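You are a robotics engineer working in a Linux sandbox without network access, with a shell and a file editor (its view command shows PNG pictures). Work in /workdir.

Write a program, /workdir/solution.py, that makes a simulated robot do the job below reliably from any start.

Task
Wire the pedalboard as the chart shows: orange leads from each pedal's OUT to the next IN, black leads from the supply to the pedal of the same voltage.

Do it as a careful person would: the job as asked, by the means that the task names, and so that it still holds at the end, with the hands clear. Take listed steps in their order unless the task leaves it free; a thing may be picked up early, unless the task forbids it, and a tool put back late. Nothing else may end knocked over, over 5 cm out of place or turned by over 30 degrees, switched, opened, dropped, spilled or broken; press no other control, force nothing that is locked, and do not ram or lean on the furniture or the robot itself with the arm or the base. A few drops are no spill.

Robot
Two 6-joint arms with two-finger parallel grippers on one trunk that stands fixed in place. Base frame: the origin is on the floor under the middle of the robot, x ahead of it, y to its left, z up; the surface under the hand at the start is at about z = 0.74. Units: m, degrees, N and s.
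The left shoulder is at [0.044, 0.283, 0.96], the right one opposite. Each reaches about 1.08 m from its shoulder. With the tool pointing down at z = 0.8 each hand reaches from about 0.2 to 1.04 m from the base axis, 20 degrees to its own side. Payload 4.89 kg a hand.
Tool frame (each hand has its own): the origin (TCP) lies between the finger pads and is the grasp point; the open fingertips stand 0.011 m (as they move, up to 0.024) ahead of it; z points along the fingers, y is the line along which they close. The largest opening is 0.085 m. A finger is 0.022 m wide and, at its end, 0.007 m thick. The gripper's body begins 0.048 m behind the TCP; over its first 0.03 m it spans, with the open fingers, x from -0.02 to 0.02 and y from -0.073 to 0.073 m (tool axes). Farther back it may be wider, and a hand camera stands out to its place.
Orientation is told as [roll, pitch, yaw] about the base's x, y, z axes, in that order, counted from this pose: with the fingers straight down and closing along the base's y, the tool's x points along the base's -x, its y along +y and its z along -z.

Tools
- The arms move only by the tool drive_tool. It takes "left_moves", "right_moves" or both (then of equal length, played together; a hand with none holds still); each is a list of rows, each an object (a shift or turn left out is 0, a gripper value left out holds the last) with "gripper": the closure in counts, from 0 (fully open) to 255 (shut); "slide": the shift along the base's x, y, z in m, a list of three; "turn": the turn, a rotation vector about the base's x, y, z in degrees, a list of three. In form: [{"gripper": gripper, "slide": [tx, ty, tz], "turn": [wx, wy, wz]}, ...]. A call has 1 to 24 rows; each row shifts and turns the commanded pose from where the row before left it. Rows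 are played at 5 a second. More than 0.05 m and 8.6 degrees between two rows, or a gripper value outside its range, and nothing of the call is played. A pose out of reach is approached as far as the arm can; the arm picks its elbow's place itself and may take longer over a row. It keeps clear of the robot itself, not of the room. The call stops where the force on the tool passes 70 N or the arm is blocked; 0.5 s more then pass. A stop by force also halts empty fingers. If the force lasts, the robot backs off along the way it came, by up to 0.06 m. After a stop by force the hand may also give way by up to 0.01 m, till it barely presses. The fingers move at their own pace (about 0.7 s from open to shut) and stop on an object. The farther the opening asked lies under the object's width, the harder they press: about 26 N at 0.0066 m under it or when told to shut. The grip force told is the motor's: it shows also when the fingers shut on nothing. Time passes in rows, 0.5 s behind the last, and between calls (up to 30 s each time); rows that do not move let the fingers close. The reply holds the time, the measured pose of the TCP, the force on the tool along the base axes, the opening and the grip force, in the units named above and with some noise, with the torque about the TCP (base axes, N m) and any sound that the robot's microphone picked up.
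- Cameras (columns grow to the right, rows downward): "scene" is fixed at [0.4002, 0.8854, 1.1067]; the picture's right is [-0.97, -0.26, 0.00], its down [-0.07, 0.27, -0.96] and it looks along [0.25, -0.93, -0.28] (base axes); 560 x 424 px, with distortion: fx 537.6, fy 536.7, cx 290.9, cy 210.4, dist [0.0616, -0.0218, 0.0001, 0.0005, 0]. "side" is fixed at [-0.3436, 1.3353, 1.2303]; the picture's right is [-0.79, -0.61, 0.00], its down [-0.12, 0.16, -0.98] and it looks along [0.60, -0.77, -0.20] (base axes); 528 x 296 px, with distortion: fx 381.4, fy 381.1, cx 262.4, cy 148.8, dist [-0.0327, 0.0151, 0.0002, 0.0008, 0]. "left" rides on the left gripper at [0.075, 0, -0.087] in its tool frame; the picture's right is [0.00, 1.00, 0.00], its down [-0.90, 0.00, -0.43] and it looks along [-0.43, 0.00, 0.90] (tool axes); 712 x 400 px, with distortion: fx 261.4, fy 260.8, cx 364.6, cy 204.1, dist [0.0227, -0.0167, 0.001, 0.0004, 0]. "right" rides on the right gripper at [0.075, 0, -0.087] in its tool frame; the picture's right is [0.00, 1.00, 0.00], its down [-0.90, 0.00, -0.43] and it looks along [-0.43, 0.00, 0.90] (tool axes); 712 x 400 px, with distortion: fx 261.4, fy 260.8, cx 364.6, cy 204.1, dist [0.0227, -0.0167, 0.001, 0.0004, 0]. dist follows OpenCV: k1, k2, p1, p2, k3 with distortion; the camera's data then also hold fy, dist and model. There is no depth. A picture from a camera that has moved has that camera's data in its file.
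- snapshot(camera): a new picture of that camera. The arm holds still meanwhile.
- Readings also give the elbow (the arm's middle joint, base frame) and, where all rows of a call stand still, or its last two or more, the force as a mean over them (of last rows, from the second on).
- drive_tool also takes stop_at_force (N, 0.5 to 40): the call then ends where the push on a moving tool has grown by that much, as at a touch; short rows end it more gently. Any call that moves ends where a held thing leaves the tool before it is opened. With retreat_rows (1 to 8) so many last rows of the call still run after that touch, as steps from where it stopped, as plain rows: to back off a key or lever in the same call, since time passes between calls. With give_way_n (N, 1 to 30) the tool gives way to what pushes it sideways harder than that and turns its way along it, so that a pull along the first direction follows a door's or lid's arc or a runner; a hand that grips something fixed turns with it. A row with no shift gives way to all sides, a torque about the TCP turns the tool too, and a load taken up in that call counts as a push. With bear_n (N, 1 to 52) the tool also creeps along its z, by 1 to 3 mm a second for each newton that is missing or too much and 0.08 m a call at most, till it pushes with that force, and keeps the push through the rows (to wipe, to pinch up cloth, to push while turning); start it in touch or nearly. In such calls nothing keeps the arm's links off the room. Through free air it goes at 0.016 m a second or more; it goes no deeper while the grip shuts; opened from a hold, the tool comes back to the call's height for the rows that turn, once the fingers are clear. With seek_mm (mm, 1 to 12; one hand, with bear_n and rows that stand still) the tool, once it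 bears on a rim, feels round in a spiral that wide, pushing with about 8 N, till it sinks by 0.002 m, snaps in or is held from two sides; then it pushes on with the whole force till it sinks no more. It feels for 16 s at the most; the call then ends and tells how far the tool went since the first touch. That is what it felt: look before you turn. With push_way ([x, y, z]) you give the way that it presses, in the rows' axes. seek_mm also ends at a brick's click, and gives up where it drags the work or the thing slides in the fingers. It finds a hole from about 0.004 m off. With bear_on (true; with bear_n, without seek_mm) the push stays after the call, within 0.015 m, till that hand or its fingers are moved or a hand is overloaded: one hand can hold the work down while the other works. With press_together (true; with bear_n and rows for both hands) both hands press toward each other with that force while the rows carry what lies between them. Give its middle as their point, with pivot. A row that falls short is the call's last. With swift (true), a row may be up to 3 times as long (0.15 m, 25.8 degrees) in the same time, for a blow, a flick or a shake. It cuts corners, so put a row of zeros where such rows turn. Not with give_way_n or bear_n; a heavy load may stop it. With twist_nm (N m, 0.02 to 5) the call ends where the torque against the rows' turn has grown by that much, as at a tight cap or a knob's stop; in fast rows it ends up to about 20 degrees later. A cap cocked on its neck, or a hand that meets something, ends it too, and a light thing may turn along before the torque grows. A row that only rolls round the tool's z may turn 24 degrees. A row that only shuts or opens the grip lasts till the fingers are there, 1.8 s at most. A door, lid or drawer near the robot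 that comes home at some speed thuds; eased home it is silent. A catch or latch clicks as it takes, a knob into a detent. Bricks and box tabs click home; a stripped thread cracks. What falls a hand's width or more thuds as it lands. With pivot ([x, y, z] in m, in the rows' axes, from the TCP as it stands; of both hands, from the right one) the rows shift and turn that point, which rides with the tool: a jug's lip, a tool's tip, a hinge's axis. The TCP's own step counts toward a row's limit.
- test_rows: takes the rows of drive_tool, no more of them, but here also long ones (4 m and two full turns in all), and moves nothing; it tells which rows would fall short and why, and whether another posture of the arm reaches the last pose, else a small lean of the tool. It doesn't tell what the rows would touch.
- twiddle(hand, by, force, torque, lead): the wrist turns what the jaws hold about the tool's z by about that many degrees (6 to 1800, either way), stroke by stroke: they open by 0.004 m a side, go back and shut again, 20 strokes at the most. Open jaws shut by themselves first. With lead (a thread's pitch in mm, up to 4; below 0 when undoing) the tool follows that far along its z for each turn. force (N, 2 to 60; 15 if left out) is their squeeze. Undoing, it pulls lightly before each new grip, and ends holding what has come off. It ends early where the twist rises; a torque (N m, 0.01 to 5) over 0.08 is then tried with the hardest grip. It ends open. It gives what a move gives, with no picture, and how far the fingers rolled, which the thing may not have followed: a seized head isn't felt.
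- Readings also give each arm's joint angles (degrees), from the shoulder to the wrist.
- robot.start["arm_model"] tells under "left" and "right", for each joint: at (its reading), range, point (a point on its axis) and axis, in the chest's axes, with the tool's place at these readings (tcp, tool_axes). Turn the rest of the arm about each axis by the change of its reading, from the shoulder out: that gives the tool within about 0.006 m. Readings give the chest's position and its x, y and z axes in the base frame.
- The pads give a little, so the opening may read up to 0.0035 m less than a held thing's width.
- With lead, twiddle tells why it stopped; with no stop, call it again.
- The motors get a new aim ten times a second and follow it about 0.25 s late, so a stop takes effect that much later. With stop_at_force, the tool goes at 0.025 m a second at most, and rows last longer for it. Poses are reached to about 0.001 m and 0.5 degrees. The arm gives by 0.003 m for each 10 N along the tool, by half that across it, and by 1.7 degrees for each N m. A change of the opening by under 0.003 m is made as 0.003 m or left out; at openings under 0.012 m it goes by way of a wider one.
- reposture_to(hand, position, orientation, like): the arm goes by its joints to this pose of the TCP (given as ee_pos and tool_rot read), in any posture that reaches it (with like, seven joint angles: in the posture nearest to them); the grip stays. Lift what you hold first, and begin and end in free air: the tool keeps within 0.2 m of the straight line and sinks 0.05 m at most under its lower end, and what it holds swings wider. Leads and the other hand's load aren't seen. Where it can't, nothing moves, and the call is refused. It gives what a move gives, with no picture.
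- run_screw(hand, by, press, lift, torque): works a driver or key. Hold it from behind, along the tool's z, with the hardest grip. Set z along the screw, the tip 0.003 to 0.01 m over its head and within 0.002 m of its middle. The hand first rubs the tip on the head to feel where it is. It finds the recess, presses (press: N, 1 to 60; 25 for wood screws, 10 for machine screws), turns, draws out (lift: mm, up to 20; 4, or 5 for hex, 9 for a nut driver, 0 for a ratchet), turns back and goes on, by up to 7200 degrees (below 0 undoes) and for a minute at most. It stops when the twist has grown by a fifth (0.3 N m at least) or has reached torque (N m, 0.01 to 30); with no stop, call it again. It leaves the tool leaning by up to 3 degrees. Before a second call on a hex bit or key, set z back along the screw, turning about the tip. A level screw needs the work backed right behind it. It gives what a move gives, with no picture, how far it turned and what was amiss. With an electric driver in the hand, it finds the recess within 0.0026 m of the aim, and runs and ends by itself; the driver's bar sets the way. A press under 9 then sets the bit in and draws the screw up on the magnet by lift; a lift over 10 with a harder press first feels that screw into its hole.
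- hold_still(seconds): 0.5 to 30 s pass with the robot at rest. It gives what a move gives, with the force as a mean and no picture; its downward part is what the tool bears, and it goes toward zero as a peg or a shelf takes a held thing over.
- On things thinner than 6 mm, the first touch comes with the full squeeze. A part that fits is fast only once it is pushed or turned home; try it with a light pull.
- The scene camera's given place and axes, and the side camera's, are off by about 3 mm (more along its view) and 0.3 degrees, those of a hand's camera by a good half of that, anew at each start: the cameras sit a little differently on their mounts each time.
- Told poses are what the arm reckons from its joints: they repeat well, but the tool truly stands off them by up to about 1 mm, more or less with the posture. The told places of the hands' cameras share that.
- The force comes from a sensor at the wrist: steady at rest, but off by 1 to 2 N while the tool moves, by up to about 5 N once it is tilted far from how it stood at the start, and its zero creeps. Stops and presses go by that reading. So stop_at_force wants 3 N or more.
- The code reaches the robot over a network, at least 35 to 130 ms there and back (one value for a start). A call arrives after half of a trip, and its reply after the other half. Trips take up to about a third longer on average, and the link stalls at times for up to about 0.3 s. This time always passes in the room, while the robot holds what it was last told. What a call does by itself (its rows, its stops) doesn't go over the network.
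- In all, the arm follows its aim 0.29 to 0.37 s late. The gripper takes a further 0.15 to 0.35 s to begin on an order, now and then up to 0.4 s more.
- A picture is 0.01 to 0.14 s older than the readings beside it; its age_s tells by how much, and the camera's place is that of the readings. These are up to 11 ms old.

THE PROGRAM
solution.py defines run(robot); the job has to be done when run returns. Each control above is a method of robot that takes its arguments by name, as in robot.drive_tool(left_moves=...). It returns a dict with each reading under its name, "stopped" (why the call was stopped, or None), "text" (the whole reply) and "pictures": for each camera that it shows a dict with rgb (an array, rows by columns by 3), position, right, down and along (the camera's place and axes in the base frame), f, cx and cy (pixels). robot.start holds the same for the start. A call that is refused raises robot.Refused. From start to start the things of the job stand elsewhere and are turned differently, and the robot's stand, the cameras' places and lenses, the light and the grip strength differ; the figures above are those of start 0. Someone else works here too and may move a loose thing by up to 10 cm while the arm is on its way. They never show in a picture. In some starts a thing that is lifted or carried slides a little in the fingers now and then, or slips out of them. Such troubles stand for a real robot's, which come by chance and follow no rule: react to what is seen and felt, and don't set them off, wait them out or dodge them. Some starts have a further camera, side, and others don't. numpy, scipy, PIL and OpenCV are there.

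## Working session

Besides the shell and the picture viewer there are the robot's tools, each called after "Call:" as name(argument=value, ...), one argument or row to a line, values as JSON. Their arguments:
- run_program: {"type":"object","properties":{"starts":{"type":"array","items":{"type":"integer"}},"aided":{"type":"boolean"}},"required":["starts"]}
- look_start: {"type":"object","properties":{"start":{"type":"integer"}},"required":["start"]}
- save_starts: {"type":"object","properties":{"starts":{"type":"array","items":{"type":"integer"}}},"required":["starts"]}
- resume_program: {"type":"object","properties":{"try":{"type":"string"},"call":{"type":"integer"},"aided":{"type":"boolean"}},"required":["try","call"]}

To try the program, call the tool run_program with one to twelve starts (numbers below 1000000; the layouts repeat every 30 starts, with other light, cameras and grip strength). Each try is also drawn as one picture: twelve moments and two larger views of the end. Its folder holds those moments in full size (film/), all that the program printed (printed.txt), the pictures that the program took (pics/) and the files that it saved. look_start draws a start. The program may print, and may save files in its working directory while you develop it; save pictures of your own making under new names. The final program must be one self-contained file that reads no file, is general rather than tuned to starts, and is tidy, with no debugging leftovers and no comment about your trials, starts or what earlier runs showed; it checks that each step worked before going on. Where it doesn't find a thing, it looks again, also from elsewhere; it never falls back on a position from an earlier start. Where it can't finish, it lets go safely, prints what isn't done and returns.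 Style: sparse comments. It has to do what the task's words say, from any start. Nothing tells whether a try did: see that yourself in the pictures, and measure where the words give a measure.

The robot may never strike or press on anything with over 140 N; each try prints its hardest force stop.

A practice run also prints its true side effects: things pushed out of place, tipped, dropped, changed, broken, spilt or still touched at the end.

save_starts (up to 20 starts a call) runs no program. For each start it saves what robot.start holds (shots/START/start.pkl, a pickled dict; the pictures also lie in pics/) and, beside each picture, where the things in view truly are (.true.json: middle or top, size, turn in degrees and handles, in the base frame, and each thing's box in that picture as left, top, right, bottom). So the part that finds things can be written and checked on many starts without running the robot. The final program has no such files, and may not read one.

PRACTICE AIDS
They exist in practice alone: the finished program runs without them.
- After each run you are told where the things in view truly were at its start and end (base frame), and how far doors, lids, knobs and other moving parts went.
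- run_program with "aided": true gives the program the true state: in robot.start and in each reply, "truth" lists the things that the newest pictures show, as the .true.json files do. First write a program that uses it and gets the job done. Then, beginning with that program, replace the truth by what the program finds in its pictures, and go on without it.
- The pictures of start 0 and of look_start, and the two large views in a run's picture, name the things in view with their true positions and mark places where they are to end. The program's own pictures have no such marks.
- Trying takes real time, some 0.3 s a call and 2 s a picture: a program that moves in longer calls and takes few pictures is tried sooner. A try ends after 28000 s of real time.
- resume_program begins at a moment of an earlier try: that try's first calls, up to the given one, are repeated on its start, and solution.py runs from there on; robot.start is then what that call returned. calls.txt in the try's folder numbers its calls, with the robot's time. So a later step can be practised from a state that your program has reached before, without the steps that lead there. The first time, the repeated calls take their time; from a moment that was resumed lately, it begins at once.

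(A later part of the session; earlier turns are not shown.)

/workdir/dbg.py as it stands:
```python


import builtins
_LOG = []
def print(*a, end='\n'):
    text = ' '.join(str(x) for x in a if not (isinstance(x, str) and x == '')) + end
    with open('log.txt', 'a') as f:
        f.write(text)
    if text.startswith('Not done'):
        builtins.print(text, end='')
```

```bash
cd /workdir && ls && wc -l vis.py arm.py dbg.py && cat arm.py
```

```text
arm.py
base.py
build.sh
coarse.py
dbg.py
exp1.py
exp2.py
exp3.py
exp4.py
exp5.py
exp6.py
exp7.py
pics
runs
shots
solution.py
start0
tmp
vis.py
  476 vis.py
  637 arm.py
   10 dbg.py
 1123 total


FINGERTIP = 0.0243
GRIP_BACK = 0.017
CARRY = 0.076
HOVER = 0.13
OPEN, READY, SHUT = 0, 190, 255
STILL = [{}]

# The chart's wires as (kind, right jack, left jack); slots count leftward from the middle of a pedal's face.
CHART = {
    'FUZZ OUT to CHORUS IN': (PATCH, jack_offset('CHORUS', 1), jack_offset('FUZZ', -1)),
    'CHORUS OUT to ECHO IN': (PATCH, jack_offset('ECHO', 1), jack_offset('CHORUS', -1)),
    'ECHO OUT to AMP IN': (PATCH, jack_offset('AMP', 0), jack_offset('ECHO', -1)),
    'SUPPLY to ECHO': (POWER, jack_offset('ECHO', 0), jack_offset('SUPPLY', 0)),
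    'SUPPLY to CHORUS': (POWER, jack_offset('SUPPLY', -1), jack_offset('CHORUS', 0)),
    'SUPPLY to FUZZ': (POWER, jack_offset('SUPPLY', 1), jack_offset('FUZZ', 0))}


class Setback(Exception):
    """A step did not work; the hands let go and the table is looked at afresh."""


class NotFound(Setback):
    """The next look is taken from somewhere else."""


@dataclass
class Grip:
    """A place to take a lead: by a plug's body or, where back is not 0, by the cable that far behind the plug."""
    lead: Lead
    kind: Kind
    place: np.ndarray
    yaw: float
    back: float
    cost: float
    flip: float = 0.0
    level: float = 0.0
    slack: np.ndarray = None


class Arm:
    def __init__(self, robot, side):
        self.robot, self.side = robot, side
        self.sign = 1 if side == 'left' else -1
        self.reply = robot.start
        self.mount = np.zeros(3)
        self.board_bias = np.zeros(3)
        self.held = None

    def read(self, name):
        return np.array(self.reply[f'{self.side}_{name}'], float)

    @property
    def place(self):
        return self.read('ee_pos')

    @property
    def width(self):
        return float(self.read('grip_width'))

    @property
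    def attitude(self):
        return Rotation.from_euler('xyz', self.read('tool_rot'), degrees=True)

    @property
    def yaw(self):
        return self.wrist_yaw(self.place, np.radians(self.read('tool_rot')[2]), 181)

    @property
    def holding(self):
        return self.held is not None and (self.held.back or self.width > self.held.kind.radius)

    def reaches(self, place):
        return np.hypot(place[0] - 0.06, place[1] - 0.42 * self.sign) < 0.88 and np.hypot(*place[:2]) > 0.27

    def wrist_yaw(self, place, yaw, limit=158):
        """The yaw as the wrist has to wind to it there, or None where the wrist cannot."""
        straight = np.arctan2(place[1] - 0.283 * self.sign, place[0] - 0.044)
        turn = wrap(yaw - straight)
        return straight + turn if abs(turn) < np.radians(limit) else None

    def rows(self, place, yaw=None, pitch=0.0, step=0.048):
        now = np.append(self.attitude.as_euler('xyz')[:2], self.yaw)
        goal = np.array([0, pitch, self.yaw if yaw is None else yaw])
        shift = place - self.place
        count = int(np.ceil(max(np.linalg.norm(shift) / step, np.abs(goal - now).sum() / np.radians(8), 1)))
        poses = Rotation.from_euler('xyz', np.linspace(now, goal, count + 1))
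        turns = (poses[1:] * poses[:-1].inv()).as_rotvec(degrees=True)
        return [{'slide': (shift / count).tolist(), 'turn': turn.tolist()} for turn in turns]

    def drive(self, rows, **options):
        for i in range(0, len(rows), 24):
            self.reply = self.robot.drive_tool(**{self.side + '_moves': rows[i:i + 24]}, **options)
            if self.reply['stopped']:
                return False
        return True

    def go(self, place, height, yaw=None, pitch=0.0, step=0.048, **options):
        return self.drive(self.rows(np.append(place[:2], TABLE + height), yaw, pitch, step) + STILL, **options)

    def shift(self, way, step=0.003, **options):
        count = max(1, int(np.ceil(np.linalg.norm(way) / step)))
        return self.drive([{'slide': (way / count).tolist()}] * count, **options)

    def grip(self, closure):
        self.drive([{'gripper': closure}] + STILL)

    def look(self):
        pic = dict(self.robot.snapshot(camera=self.side)['pictures'][self.side])
        for key in ('position', 'right', 'down', 'along'):
            pic[key] = np.array(pic[key], float)
        pic['position'] = pic['position'] + self.mount @ [pic['right'], pic['down'], pic['along']]
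        return pic

    def carry(self, place, height=CARRY, yaw=None, force=7):
        arrived = self.go(place, height, yaw, step=0.02, stop_at_force=force)
        if not self.holding:
            raise Setback('the plug slipped out of the fingers')
        if not arrived:
            raise Setback('the cable caught')

    def facing(self, place, yaw):
        """The wrist's yaw that brings the held plug nearest to this heading there."""
        turned = (self.wrist_yaw(place, yaw + self.held.flip + np.radians(d)) for d in (0, 25, -25, 50, -50))
        return next(yaw for yaw in turned if yaw is not None)

    def release(self):
        self.grip(READY)
        self.held = None
        self.go(self.place, HOVER + 0.03)

    def put_down(self):
        if self.holding:
            self.go(self.place, self.held.level + 0.0005, step=0.005, stop_at_force=4)
        self.release()


class Job:
    def __init__(self, robot):
        self.robot = robot
        self.arms = [Arm(robot, 'left'), Arm(robot, 'right')]
        self.pose = self.pattern = self.view = None
        self.filled = set()
        self.leads = {PATCH: [], POWER: []}
        self.tried = []
        self.moves = Counter()

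    def at(self, offset, front, height=0.0):
        return at_board(self.pose, offset, front, height)

    def on_board(self, place):
        """(offset along the board, distance in front of its faces) of a place."""
        way = place[..., :2] - self.pose[:2]
        return way @ heading(self.pose[2] + np.pi / 2)[:2], -way @ heading(self.pose[2])[:2]

    def move_both(self, places, grip, pitch=0.0):
        moves = [arm.rows(place, 0.0, pitch) for arm, place in zip(self.arms, places)]
        count = max(map(len, moves)) + 1
        for rows in moves:
            rows += STILL * (count - len(rows))
            rows[0]['gripper'] = grip
        for i in range(0, count, 24):
            reply = self.robot.drive_tool(left_moves=moves[0][i:i + 24], right_moves=moves[1][i:i + 24])
        for arm in self.arms:
            arm.reply = reply

    def calibrate(self, near):
        """Finds how each hand camera sits from its fingers, seen twice alike over bare wood."""
        seen = {arm: [] for arm in self.arms}
        for i in range(8):
            self.move_both([np.array([near + 0.015 * (i % 2), arm.sign * (0.2 + 0.025 * i), TABLE + 0.16])
                            for arm in self.arms], OPEN)
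            for arm in list(seen):
                marks = np.array(finger_marks(arm.look()))
                alike = [old for old in seen[arm] if np.abs(old - marks).max() < 0.002]
                seen[arm].append(marks)
                if alike:
                    arm.mount = mount_error((alike[0] + marks) / 2)
                    del seen[arm]
            if not seen:
                return

    def measure_board(self, attempt):
        self.move_both([np.array([0.55 + 0.1 * (0, 1, -1)[attempt % 3], arm.sign * 0.22, TABLE + 0.35])
                        for arm in self.arms], OPEN)
        score, rough = find_board([arm.look() for arm in self.arms])
        if score < 1.8:
            raise NotFound('the pedalboard was not found')
        self.calibrate(max(rough[0] - 0.38, 0.3))
        pics = {arm: [] for arm in self.arms}
        for offsets in ((0.30, -0.03), (0.17, -0.17), (0.03, -0.30)):
            self.move_both([at_board(rough, offset, 0.08 + 0.01 * (attempt % 3), 0.115) for offset in offsets],
                           OPEN, np.radians(-35))
            for arm, offset in zip(self.arms, offsets):
                if abs(offset) < 0.2:
                    pics[arm].append(arm.look())
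        poses, agreeing = zip(*(fit_board(pics[arm], rough) for arm in self.arms))
        print(*[p.round(4) for p in poses], agreeing, [a.mount.round(4).tolist() for a in self.arms])  #dbg
        if min(agreeing) < 9:
            raise NotFound('the jacks were not found')
        self.pose = np.mean(poses, 0)
        for arm, pose in zip(self.arms, poses):
            arm.board_bias = pose - self.pose

    def look_down(self, front, aside=0.0):
        self.move_both([self.at(0.27 + aside, front, 0.29), self.at(-0.2 + aside, front, 0.29)], READY)
        return [arm.look() for arm in self.arms]

    def follow_board(self):
        """Looks down on the board and takes note of how it has been moved; gives the pictures."""
        for _ in range(3):
            pics = self.look_down(-0.015)
            if self.pattern is None:
                self.pattern = board_print(pics, self.pose)
            pose, likeness = track_board(self.pattern, pics, self.pose)
            if likeness < 0.92:
                pose, likeness = track_board(self.pattern, pics, search_board(self.pattern, pics, self.pose))
            if likeness < 0.5:
                self.pose = self.pattern = None
                raise NotFound('the pedalboard was lost from sight')
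            moved = np.abs((pose - self.pose) * [1, 1, 0.25]).max()
            if moved > 0.001: print('board', ((pose - self.pose) * [1e3, 1e3, 250]).round(1), round(likeness, 2))  #dbg
            self.pose = pose
            if moved < 0.008:
                break
        return pics

    def hidden(self):
        return [box_corners(self.pose, (-0.258, 0.27), (0.009, -0.3), (0, 0.016)),
                box_corners(self.pose, (-0.25, 0.262), (0.002, -0.3), (0, 0.08))]

    def survey(self, aside=0.0):
        pics = self.follow_board()
        self.check_seated(pics)
        if aside:
            pics = self.look_down(0.04, aside)
        self.read_table(pics + self.look_down(0.27, aside))

    def check_seated(self, pics):
        view = TableView(pics, self.pose[:2] - [0.2, 0.3], self.pose[:2] + [0.08, 0.3], height=JACK_HEIGHT + 0.002)
        aside, front = np.meshgrid(np.linspace(-0.003, 0.003, 5), np.linspace(0.013, 0.026, 7))
        for kind, *jacks in CHART.values():
            for jack in self.filled.intersection(jacks):
                if view.at(view.maps[kind.colour], self.at(jack + aside, front)).mean() < 0.3:
                    print('UNSEATED', jack)  #dbg
                    self.filled.remove(jack)

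    def read_table(self, pics):
        x, y = self.pose[:2]
        view = self.view = TableView(pics, (x - 0.43, y - 0.58), (x + 0.18, y + 0.62), self.hidden())
        wood_around = cv2.blur(view.wood, (140, 140))
        for kind in (PATCH, POWER):
            wires = [wire[1:] for wire in CHART.values() if wire[0] is kind]
            seated = {jack: Plug(kind, view.apparent(self.at(jack, kind.shoulder, JACK_HEIGHT)), self.pose[2], jack=jack)
                      for wire in wires for jack in wire if jack in self.filled}
            plugs = [plug for plug in find_plugs(view, kind) if view.at(wood_around, plug.place[None])[0] > 0.15
                     and all(np.linalg.norm(plug.place - other.place) > 0.016 for other in seated.values())]
            open_wires = [wire for wire in wires if not self.filled.issuperset(wire)]
            anchors = [seated[jack] for wire in open_wires for jack in wire if jack in seated]
            plugs = anchors + plugs[:2 * len(open_wires) + 2 - len(anchors)]
            self.leads[kind] = pair_up(view, plugs, len(open_wires), self.leads[kind])

    def loose(self, kind):
        """The leads that are not plugged in at all, from right to left."""
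        leads = [lead for lead in self.leads[kind] if all(end.jack is None for end in lead.ends)]
        return sorted(leads, key=lambda lead: np.mean([self.on_board(end.place)[0] for end in lead.ends]))

    def cramped(self, place, yaw):
        """Whether the board or a seated plug leaves the hand no room there."""
        offset, front = self.on_board(place)
        corner = np.array([max(abs(offset - 0.006) - 0.256, 0), max(front, 0)])
        across = abs(np.sin(yaw - self.pose[2] + np.arctan2(*corner) * np.sign(offset)))
        return (np.linalg.norm(corner) < 0.03 + 0.026 * across
                or front < 0.075 and any(abs(offset - jack) < 0.04 for jack in self.filled))

    def retries(self, place):
        return sum(np.linalg.norm(place - old) < 0.012 for old in self.tried)

    def body_grip(self, lead, plug):
        """Costs 0 on a plug that lies free, 0.3 beside or on a cable, and more than a cable grip where it is blocked."""
        fingers = plug.point(*np.reshape(np.meshgrid(np.linspace(-0.011, 0.011, 9), [-0.018, -0.013, 0.013, 0.018]), (2, -1)))
        others = [end.point(np.linspace(-end.kind.tail, end.kind.shoulder + end.kind.pin, 25))
                  for leads in self.leads.values() for other in leads for end in other.ends
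                  if end is not plug and end.jack is None]
        blocked = bool(others) and cKDTree(np.vstack(others)).query(fingers)[0].min() < 0.004
        cost = 0.3 * crowded(self.view, plug) + 3 * blocked + 0.7 * self.retries(plug.place)
        return Grip(lead, plug.kind, plug.place, plug.yaw, 0.0, np.inf if self.cramped(plug.place, plug.yaw) else cost)

    def cable_grips(self, lead, plug):
        """Grips on the cable that leads to a plug; with None for the plug, to the end that was not seen."""
        kind = lead.ends[0].kind
        path = lead.cable_from(plug) if plug else lead.cable[::-1]
        unseen = 0 if plug else kind.cable - 0.005 * len(path)
        room = self.view.room([(lead.cable, 0.006)])
        grips = []
        for i in range(4, min(len(path) - 3, int((0.19 - unseen) / 0.005)), 2):
            way = path[i - 3] - path[i + 3]
            yaw, back = np.arctan2(way[1], way[0]), unseen + kind.tail + 0.005 * i
            if not self.cramped(path[i], yaw):
                squeeze = max(0.022 - self.view.at(room, path[i][None])[0], 0)
                grips.append(Grip(lead, kind, path[i], yaw, back, 1 + 3 * back + 60 * squeeze + self.retries(path[i])))
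        return grips

    def best_grip(self, lead, plugs, bias=lambda grip: 0):
        grips = [self.body_grip(lead, plug) for plug in plugs if plug]
        grips += [grip for plug in plugs for grip in self.cable_grips(lead, plug)]
        grips = [grip for grip in grips if grip.cost < np.inf and any(arm.reaches(grip.place) for arm in self.arms)]
        if not grips:
            raise NotFound('there is no place to take the lead by')
        return min(grips, key=lambda grip: grip.cost + bias(grip))

    def pick(self, grip, goal):
        """Takes a lead with the arm that suits the grip and the goal best, and gives that arm."""
        arm, idle = sorted(self.arms, reverse=True, key=lambda arm: (
            arm.reaches(grip.place), arm.reaches(goal), arm.wrist_yaw(grip.place, grip.yaw) is not None,
< truncated lines 341-390 >
...[2] + np.sign(self.on_board(pinch)[0]) * np.radians(98))[:2]
        low = max(0.85 * np.linalg.norm(grip.place - pinch), 0.1)
        for height in (low, max(0.345 - grip.back, low)):
            arm.carry(pinch + height * slope, height, force=22)
        print(f' F{np.linalg.norm(arm.read("ft_force") - grip.slack):.0f}', end='')  #dbg
        if np.linalg.norm(arm.read('ft_force') - grip.slack) > 7:
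            arm.go(pinch + low * slope, low, step=0.01)
            raise Setback('the cable is stuck under the board')
        arm.carry(pinch + (height + 0.04) * slope, height + 0.04, force=15)

    def spread(self, lead, offset):
        """Lifts a whole orange lead free and lays it out open, the plug that it is lifted by facing the board here."""
        grip = self.best_grip(lead, lead.ends, lambda grip: -5 * self.on_board(grip.place)[1])
        back = min(grip.back, 0.06)
        arm = self.pick(grip, self.at(offset, 0.105))
        height, pinch = 0.3 - grip.back, self.pinch(lead, grip.place)
        if pinch is None:
            arm.carry(arm.place, height, force=15)
        else:
            self.pull_free(arm, pinch)
        aside, front = self.on_board(arm.place)
        if front < 0.15:
            arm.carry(self.at(min(aside, 0.38), 0.18), height)
        place = self.at(offset, 0.105 + back)
        arm.carry(self.at(offset - 0.03, 0.235 + back), height, arm.facing(place, self.pose[2]))
        arm.go(self.at(offset, 0.185 + back), CARRY + 0.02, step=0.02)
        arm.carry(place)
        arm.put_down()

    def lay(self, arm, turn, cost):
        """Lays what is held, turned so from the board's heading, on the free spot of least cost(offset, front)."""
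        grip, yaw = arm.held, self.pose[2] + turn
        kind = grip.kind
        offset, front = np.reshape(np.meshgrid(np.arange(-0.4, 0.42, 0.01), np.arange(0.09, 0.345, 0.01)), (2, -1))
        places = self.at(offset, front)[:, :2]
        own = min(grip.lead.ends, key=lambda end: np.linalg.norm(end.place - grip.place) + (end.jack is not None))
        room = self.view.room(own.outline() + [(grip.lead.cable_from(own)[:30], 0.006)] if own.jack is None else [])
        total = cost(offset, front)
        for along, need in ((-kind.tail, 0.014), (0, 0.03), (kind.shoulder + kind.pin / 2, 0.014)):
            total += 12 * np.maximum(need - self.view.at(room, places + along * heading(yaw)[:2]), 0)
        place = places[total.argmin()] - min(grip.back, 0.08) * heading(yaw)[:2]
        print(' ->', (np.array(self.on_board(place)) * 100).round(), end='')  #dbg
        if not arm.go(place, CARRY, arm.facing(place, yaw), step=0.02, stop_at_force=5): print(' taut', end='')  #dbg
        arm.go(place, CARRY, arm.facing(place, yaw), step=0.02, stop_at_force=5)  #real
        arm.put_down()

    def sideways(self, arm, side):
        """A turn that lays a held black plug along the board without twisting its thin cable."""
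        turn = arm.yaw - self.pose[2]
        turn -= np.sign(turn) * arm.held.flip
        return np.clip(turn, -1.75, 1.75) if abs(turn) > 0.7 else 1.2 * side

    def park(self, grip):
        """Moves a black plug to a free spot beyond where the orange leads hang."""
        print('\npark', end='')  #dbg
        aside, ahead = self.on_board(grip.place + min(grip.back, 0.08) * heading(grip.yaw)[:2])
        arm = self.pick(grip, self.at(aside, 0.3))
        self.lift(arm)
        self.lay(arm, self.sideways(arm, 1), lambda offset, front: (
            0.8 * abs(offset - aside) + abs(front - 0.32) + 3 * np.maximum(0.27 - front, 0)
            + 4 * np.maximum(0.06 - np.hypot(offset - aside, front - ahead), 0)))

    @staticmethod
    def waiting_cost(kind, first, second, offset, front):
        """How badly a lead's free plug lies while its other plug goes into the first jack; 0 where it lies well."""
        aside = (offset - first) * np.sign(second - first)
        distance = np.hypot(aside, front)
        if kind is PATCH:
            return np.maximum(0.045 - aside, 0) + np.maximum(0.085 - front, 0) + np.maximum(distance - 0.29, 0)
        return np.maximum(0.24 - front * np.minimum(1, 0.29 / distance), 0)

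    def stage(self, arm, first, second):
        """Lays what is held where its plug can wait for the second jack."""
        kind, side = arm.held.kind, np.sign(second - first)
        turn, aside, ahead = (0.6 * side, 0.1, 0.13) if kind is PATCH else (self.sideways(arm, side), 0.07, 0.27)
        self.lay(arm, turn, lambda offset, front: (4 * self.waiting_cost(kind, first, second, offset, front)
                                                   + 0.5 * np.hypot(offset - first - side * aside, front - ahead)))

    def sight(self, arm, pose, jack):
        """Looks along the held plug; gives where the jack shows, and the hand's offset and pitch that level the plug."""
        kind, pic = arm.held.kind, arm.look()
        drop = arm.held.level - kind.radius
        forward, _, down = (arm.attitude.as_matrix() * [1, 1, -1]).T
        slide, depth, tilt = read_grip(pic, arm.place, forward, down, kind, drop)
        print(f' grip {slide * 1e3:.1f},{(drop - depth) * 1e3:.1f},{np.degrees(tilt):.1f}', end='')  #dbg
        if not (-15 < np.degrees(tilt) < 9 and 0.011 < slide + kind.shoulder < 0.026):
            raise Setback('the plug sits askew in the fingers')
        ahead = kind.shoulder + kind.pin + slide * np.cos(tilt) - depth * np.sin(tilt)
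        above = slide * np.sin(tilt) + depth * np.cos(tilt)
        spots = np.transpose(dark_spots(pic, pose, jack, 0.014)) - [jack, JACK_HEIGHT]
        spots = spots[np.linalg.norm(spots, axis=1) < 0.006]
        print(' hole', (spots * 1e3).round(1).tolist(), end='')  #dbg
        aside, rise = spots[0] if len(spots) else (0, 0)
        return aside, ahead, above + 0.5 * rise, tilt

    def push_in(self, arm, mouth, inward):
        """Pushes the held plug in by small steps, yielding sideways, till it snaps home or is felt to be blocked."""
        kind = arm.held.kind
        rest = arm.read('ft_force')
        arm.shift((kind.pin + 0.014) * inward, stop_at_force=8)
        log = []  #dbg
        for _ in range(10):
            depth, force = (arm.place - mouth) @ inward, arm.read('ft_force') - rest
            push = -force @ inward
            log.append(f'{depth * 1e3:.0f}:{push:.0f}')  #dbg
            if 'snap' in arm.reply['text']:
                print(' in', log[0], log[-1], 'max', max(int(l.split(':')[1]) for l in log), end='')  #dbg
                arm.shift(0.001 * inward)
                arm.shift(-0.0002 * np.clip((rest - arm.read('ft_force')) @ inward, 0, 20) * inward)
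                print(' F', (arm.read('ft_force') - rest).round(1), 'at', ((arm.place - mouth)[1:] * 1e3 - [inward[1] * depth * 1e3, 0]).round(1), end='')  #dbg
                return True
            most = 17 if kind is POWER else np.interp(depth, (0.002, 0.004, 0.014, 0.017), (-9, 9, 12, 22))
            if push > most or depth > kind.pin + 0.008:
                break
            across = np.clip((force + push * inward) * [0.0001, 0.0001, 0.0002], -0.001, 0.001)
            arm.shift((0.005 if push < 5 and depth > 0.01 else 0.003) * inward + across)
        print(' BLOCKED', *log, 'F', force.round(), 'at', ((arm.place - mouth)[1:] * 1e3 - [inward[1] * depth * 1e3, 0]).round(1), end='')  #dbg
        arm.look()  #dbg
        arm.shift(-((arm.place - mouth) @ inward + 0.012) * inward, step=0.005, stop_at_force=25)
        if depth > kind.pin + 0.004:
            raise Setback('the board gave way')
        return False

    def insert(self, arm, jack):
        pose = self.pose + arm.board_bias
        inward = heading(pose[2])
        for probe in (0.001, 0.003, -0.001):
            self.lift(arm)
            arm.carry(self.at(jack, 0.1), yaw=pose[2])
            aside, ahead, above, pitch = self.sight(arm, pose, jack)
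            arm.carry(at_board(pose, jack + aside, ahead + 0.012))
            height = JACK_HEIGHT + probe + above
            for _ in range(2):
                if not arm.go(at_board(pose, jack + aside, ahead + 0.009), height, pose[2], pitch, 0.005, stop_at_force=6):
                    raise Setback('something is in the way of the jack')
            if self.push_in(arm, at_board(pose, jack + aside, ahead, height), inward):
                self.filled.add(jack)
                return arm.release()
        raise Setback('the plug would not go in')

    def plug_in(self, grip, jack, other):
        """Takes a plug to its jack or, if it cannot be held fit for that, lays it out better."""
        goal = self.at(jack, 0.03)
        arm = self.pick(grip, goal)
        try:
            if not grip.back and not grip.flip and arm.reaches(goal) and arm.width < 2 * grip.kind.radius + 0.002:
                return self.insert(arm, jack)
        except Setback as setback:
            print(' SETBACK', setback, end='')  #dbg
            if not arm.holding:
                raise
        self.lift(arm)
        self.stage(arm, other, jack)

    def make_way(self, lead, right, left):
        """Moves another lead out from where this orange one will hang; tells whether there was one."""
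        near = [(other, [end]) for other in self.loose(POWER) for end in other.ends if self.on_board(end.place)[1] < 0.245]
        if near and self.moves['park'] < 10:
            self.moves['park'] += 1
            grips = itertools.starmap(self.best_grip, near)
            self.park(min(grips, key=lambda grip: grip.cost // 1 - self.on_board(grip.place)[1]))
            return True
        for other in self.loose(PATCH):
            offset, front = self.on_board(np.array([end.place for end in other.ends]))
            if other is not lead and np.any((offset > right - 0.028) & (offset < left + 0.028) & (front < 0.22)):
                if self.moves['shift'] < 2:
                    self.moves['shift'] += 1
                    print('\nshift', end='')  #dbg
                    self.spread(other, right - 0.14)
                    return True
        return False

    def start_wire(self, kind, right, left):
        """Makes the next move toward having a loose lead's first plug in."""
        leads = self.loose(kind)
        if not leads:
            raise NotFound(f'no loose {kind.name} lead was found')
        lead = leads[-1 if kind is PATCH else self.moves['park'] // 3 % len(leads)]
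        if kind is PATCH and self.make_way(lead, right, left):
            return
        grips = {end: self.body_grip(lead, end) for end in lead.ends}
        awkward = len(grips) < 2 or max(grip.cost for grip in grips.values()) > 2.5
        if kind is POWER and awkward:
            if self.moves['park'] % 3 < 2:
                self.moves['park'] += 1
                return self.park(self.best_grip(lead, lead.ends if len(grips) == 2 else [None]))
            self.moves['park'] += 1
            print('\nblind first', end='')  #dbg
            return self.plug_in(self.best_grip(lead, lead.ends), right, left)
        pinched = self.pinch(lead, lead.ends[0].place) is not None
        if kind is PATCH and (awkward or self.moves['spread'] < 1 + max(lead.crossed(), 3 * pinched)):
            self.moves['spread'] += 1
            print('\nspread', 'crossed' * lead.crossed(), end='')  #dbg
            offset = max(self.on_board(end.place)[0] for end in lead.ends)
            return self.spread(lead, np.clip(offset - 0.02, left, left + 0.17 * (left > 0.15)))

        def cost(choice):
            waiting, first, second = choice
            (offset, front), (other, _) = (self.on_board(end.place) for end in (waiting, lead.other(waiting)))
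            crossing = max((other - offset) * np.sign(second - first), 0)
            return (self.waiting_cost(kind, first, second, offset, front) + 0.5 * crossing * (kind is PATCH),
                    0.01 * grips[waiting].cost + 0.02 * grips[lead.other(waiting)].cost
                    + (0.004 * (first > second) - 0.1 * front) * (kind is POWER))

        choice = min(((end, *order) for end in lead.ends for order in ((right, left), (left, right))),
                     key=lambda choice: sum(cost(choice)))
        waiting, first, second = choice
        if cost(choice)[0] < 0.015 or self.moves['stage'] > 2:
            print(f'\nfirst {first:.3f}', (np.array(self.on_board(waiting.place)) * 100).round(), end='')  #dbg
            return self.plug_in(grips[lead.other(waiting)], first, second)
        self.moves['stage'] += 1
        print('\nstage', end='')  #dbg
        arm = self.pick(grips[waiting], self.at(second, 0.2))
        self.lift(arm)
        self.stage(arm, first, second)

    def finish_wire(self, kind, first, second):
        lead = next(lead for lead in self.leads[kind] if any(end.jack == first for end in lead.ends))
        plug = next((end for end in lead.ends if end.jack is None), None)
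        print(f'\nsecond {second:.3f}', end='')  #dbg
        if plug is None and not self.moves['search']:
            self.moves['search'] += 1
            raise NotFound('the free plug was not seen')
        self.plug_in(self.best_grip(lead, [plug]), second, first)

    def let_go(self):
        for arm in self.arms:
            if arm.holding:
                offset, front = self.on_board(arm.place)
                height = max(arm.place[2] - TABLE, CARRY)
                if front < 0.1:
                    arm.go(arm.place, height, step=0.02, stop_at_force=7)
                    arm.go(self.at(offset, 0.11), height, step=0.02, stop_at_force=7)
                arm.put_down()
            elif arm.held or arm.place[2] < TABLE + HOVER:
                arm.release()

    def missing(self):
        return [name for name, wire in CHART.items() if not self.filled.issuperset(wire[1:])]

    def wire_up(self):
        most = stalled = lost = 0
        while stalled < 24:
            try:
                if self.pose is None:
                    self.measure_board(lost)
                self.survey((0, 0.07, -0.07)[lost % 3])
                if not self.missing():
                    return
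                kind, right, left = CHART[self.missing()[0]]
                if self.filled.isdisjoint((right, left)):
                    self.start_wire(kind, right, left)
                else:
                    self.finish_wire(kind, *((right, left) if right in self.filled else (left, right)))
                lost = 0
            except (Setback, self.robot.Refused) as setback:
                print(' SETBACK', setback, end='')  #dbg
                lost += isinstance(setback, NotFound)
                self.let_go()
            stalled += 1
            if len(self.filled) > most:
                most, stalled = len(self.filled), 0
                self.tried.clear()
                self.moves.clear()


def run(robot):
    job = Job(robot)
    job.wire_up()
    print()  #dbg
    for name in job.missing():
        print('Not done:', name)
```

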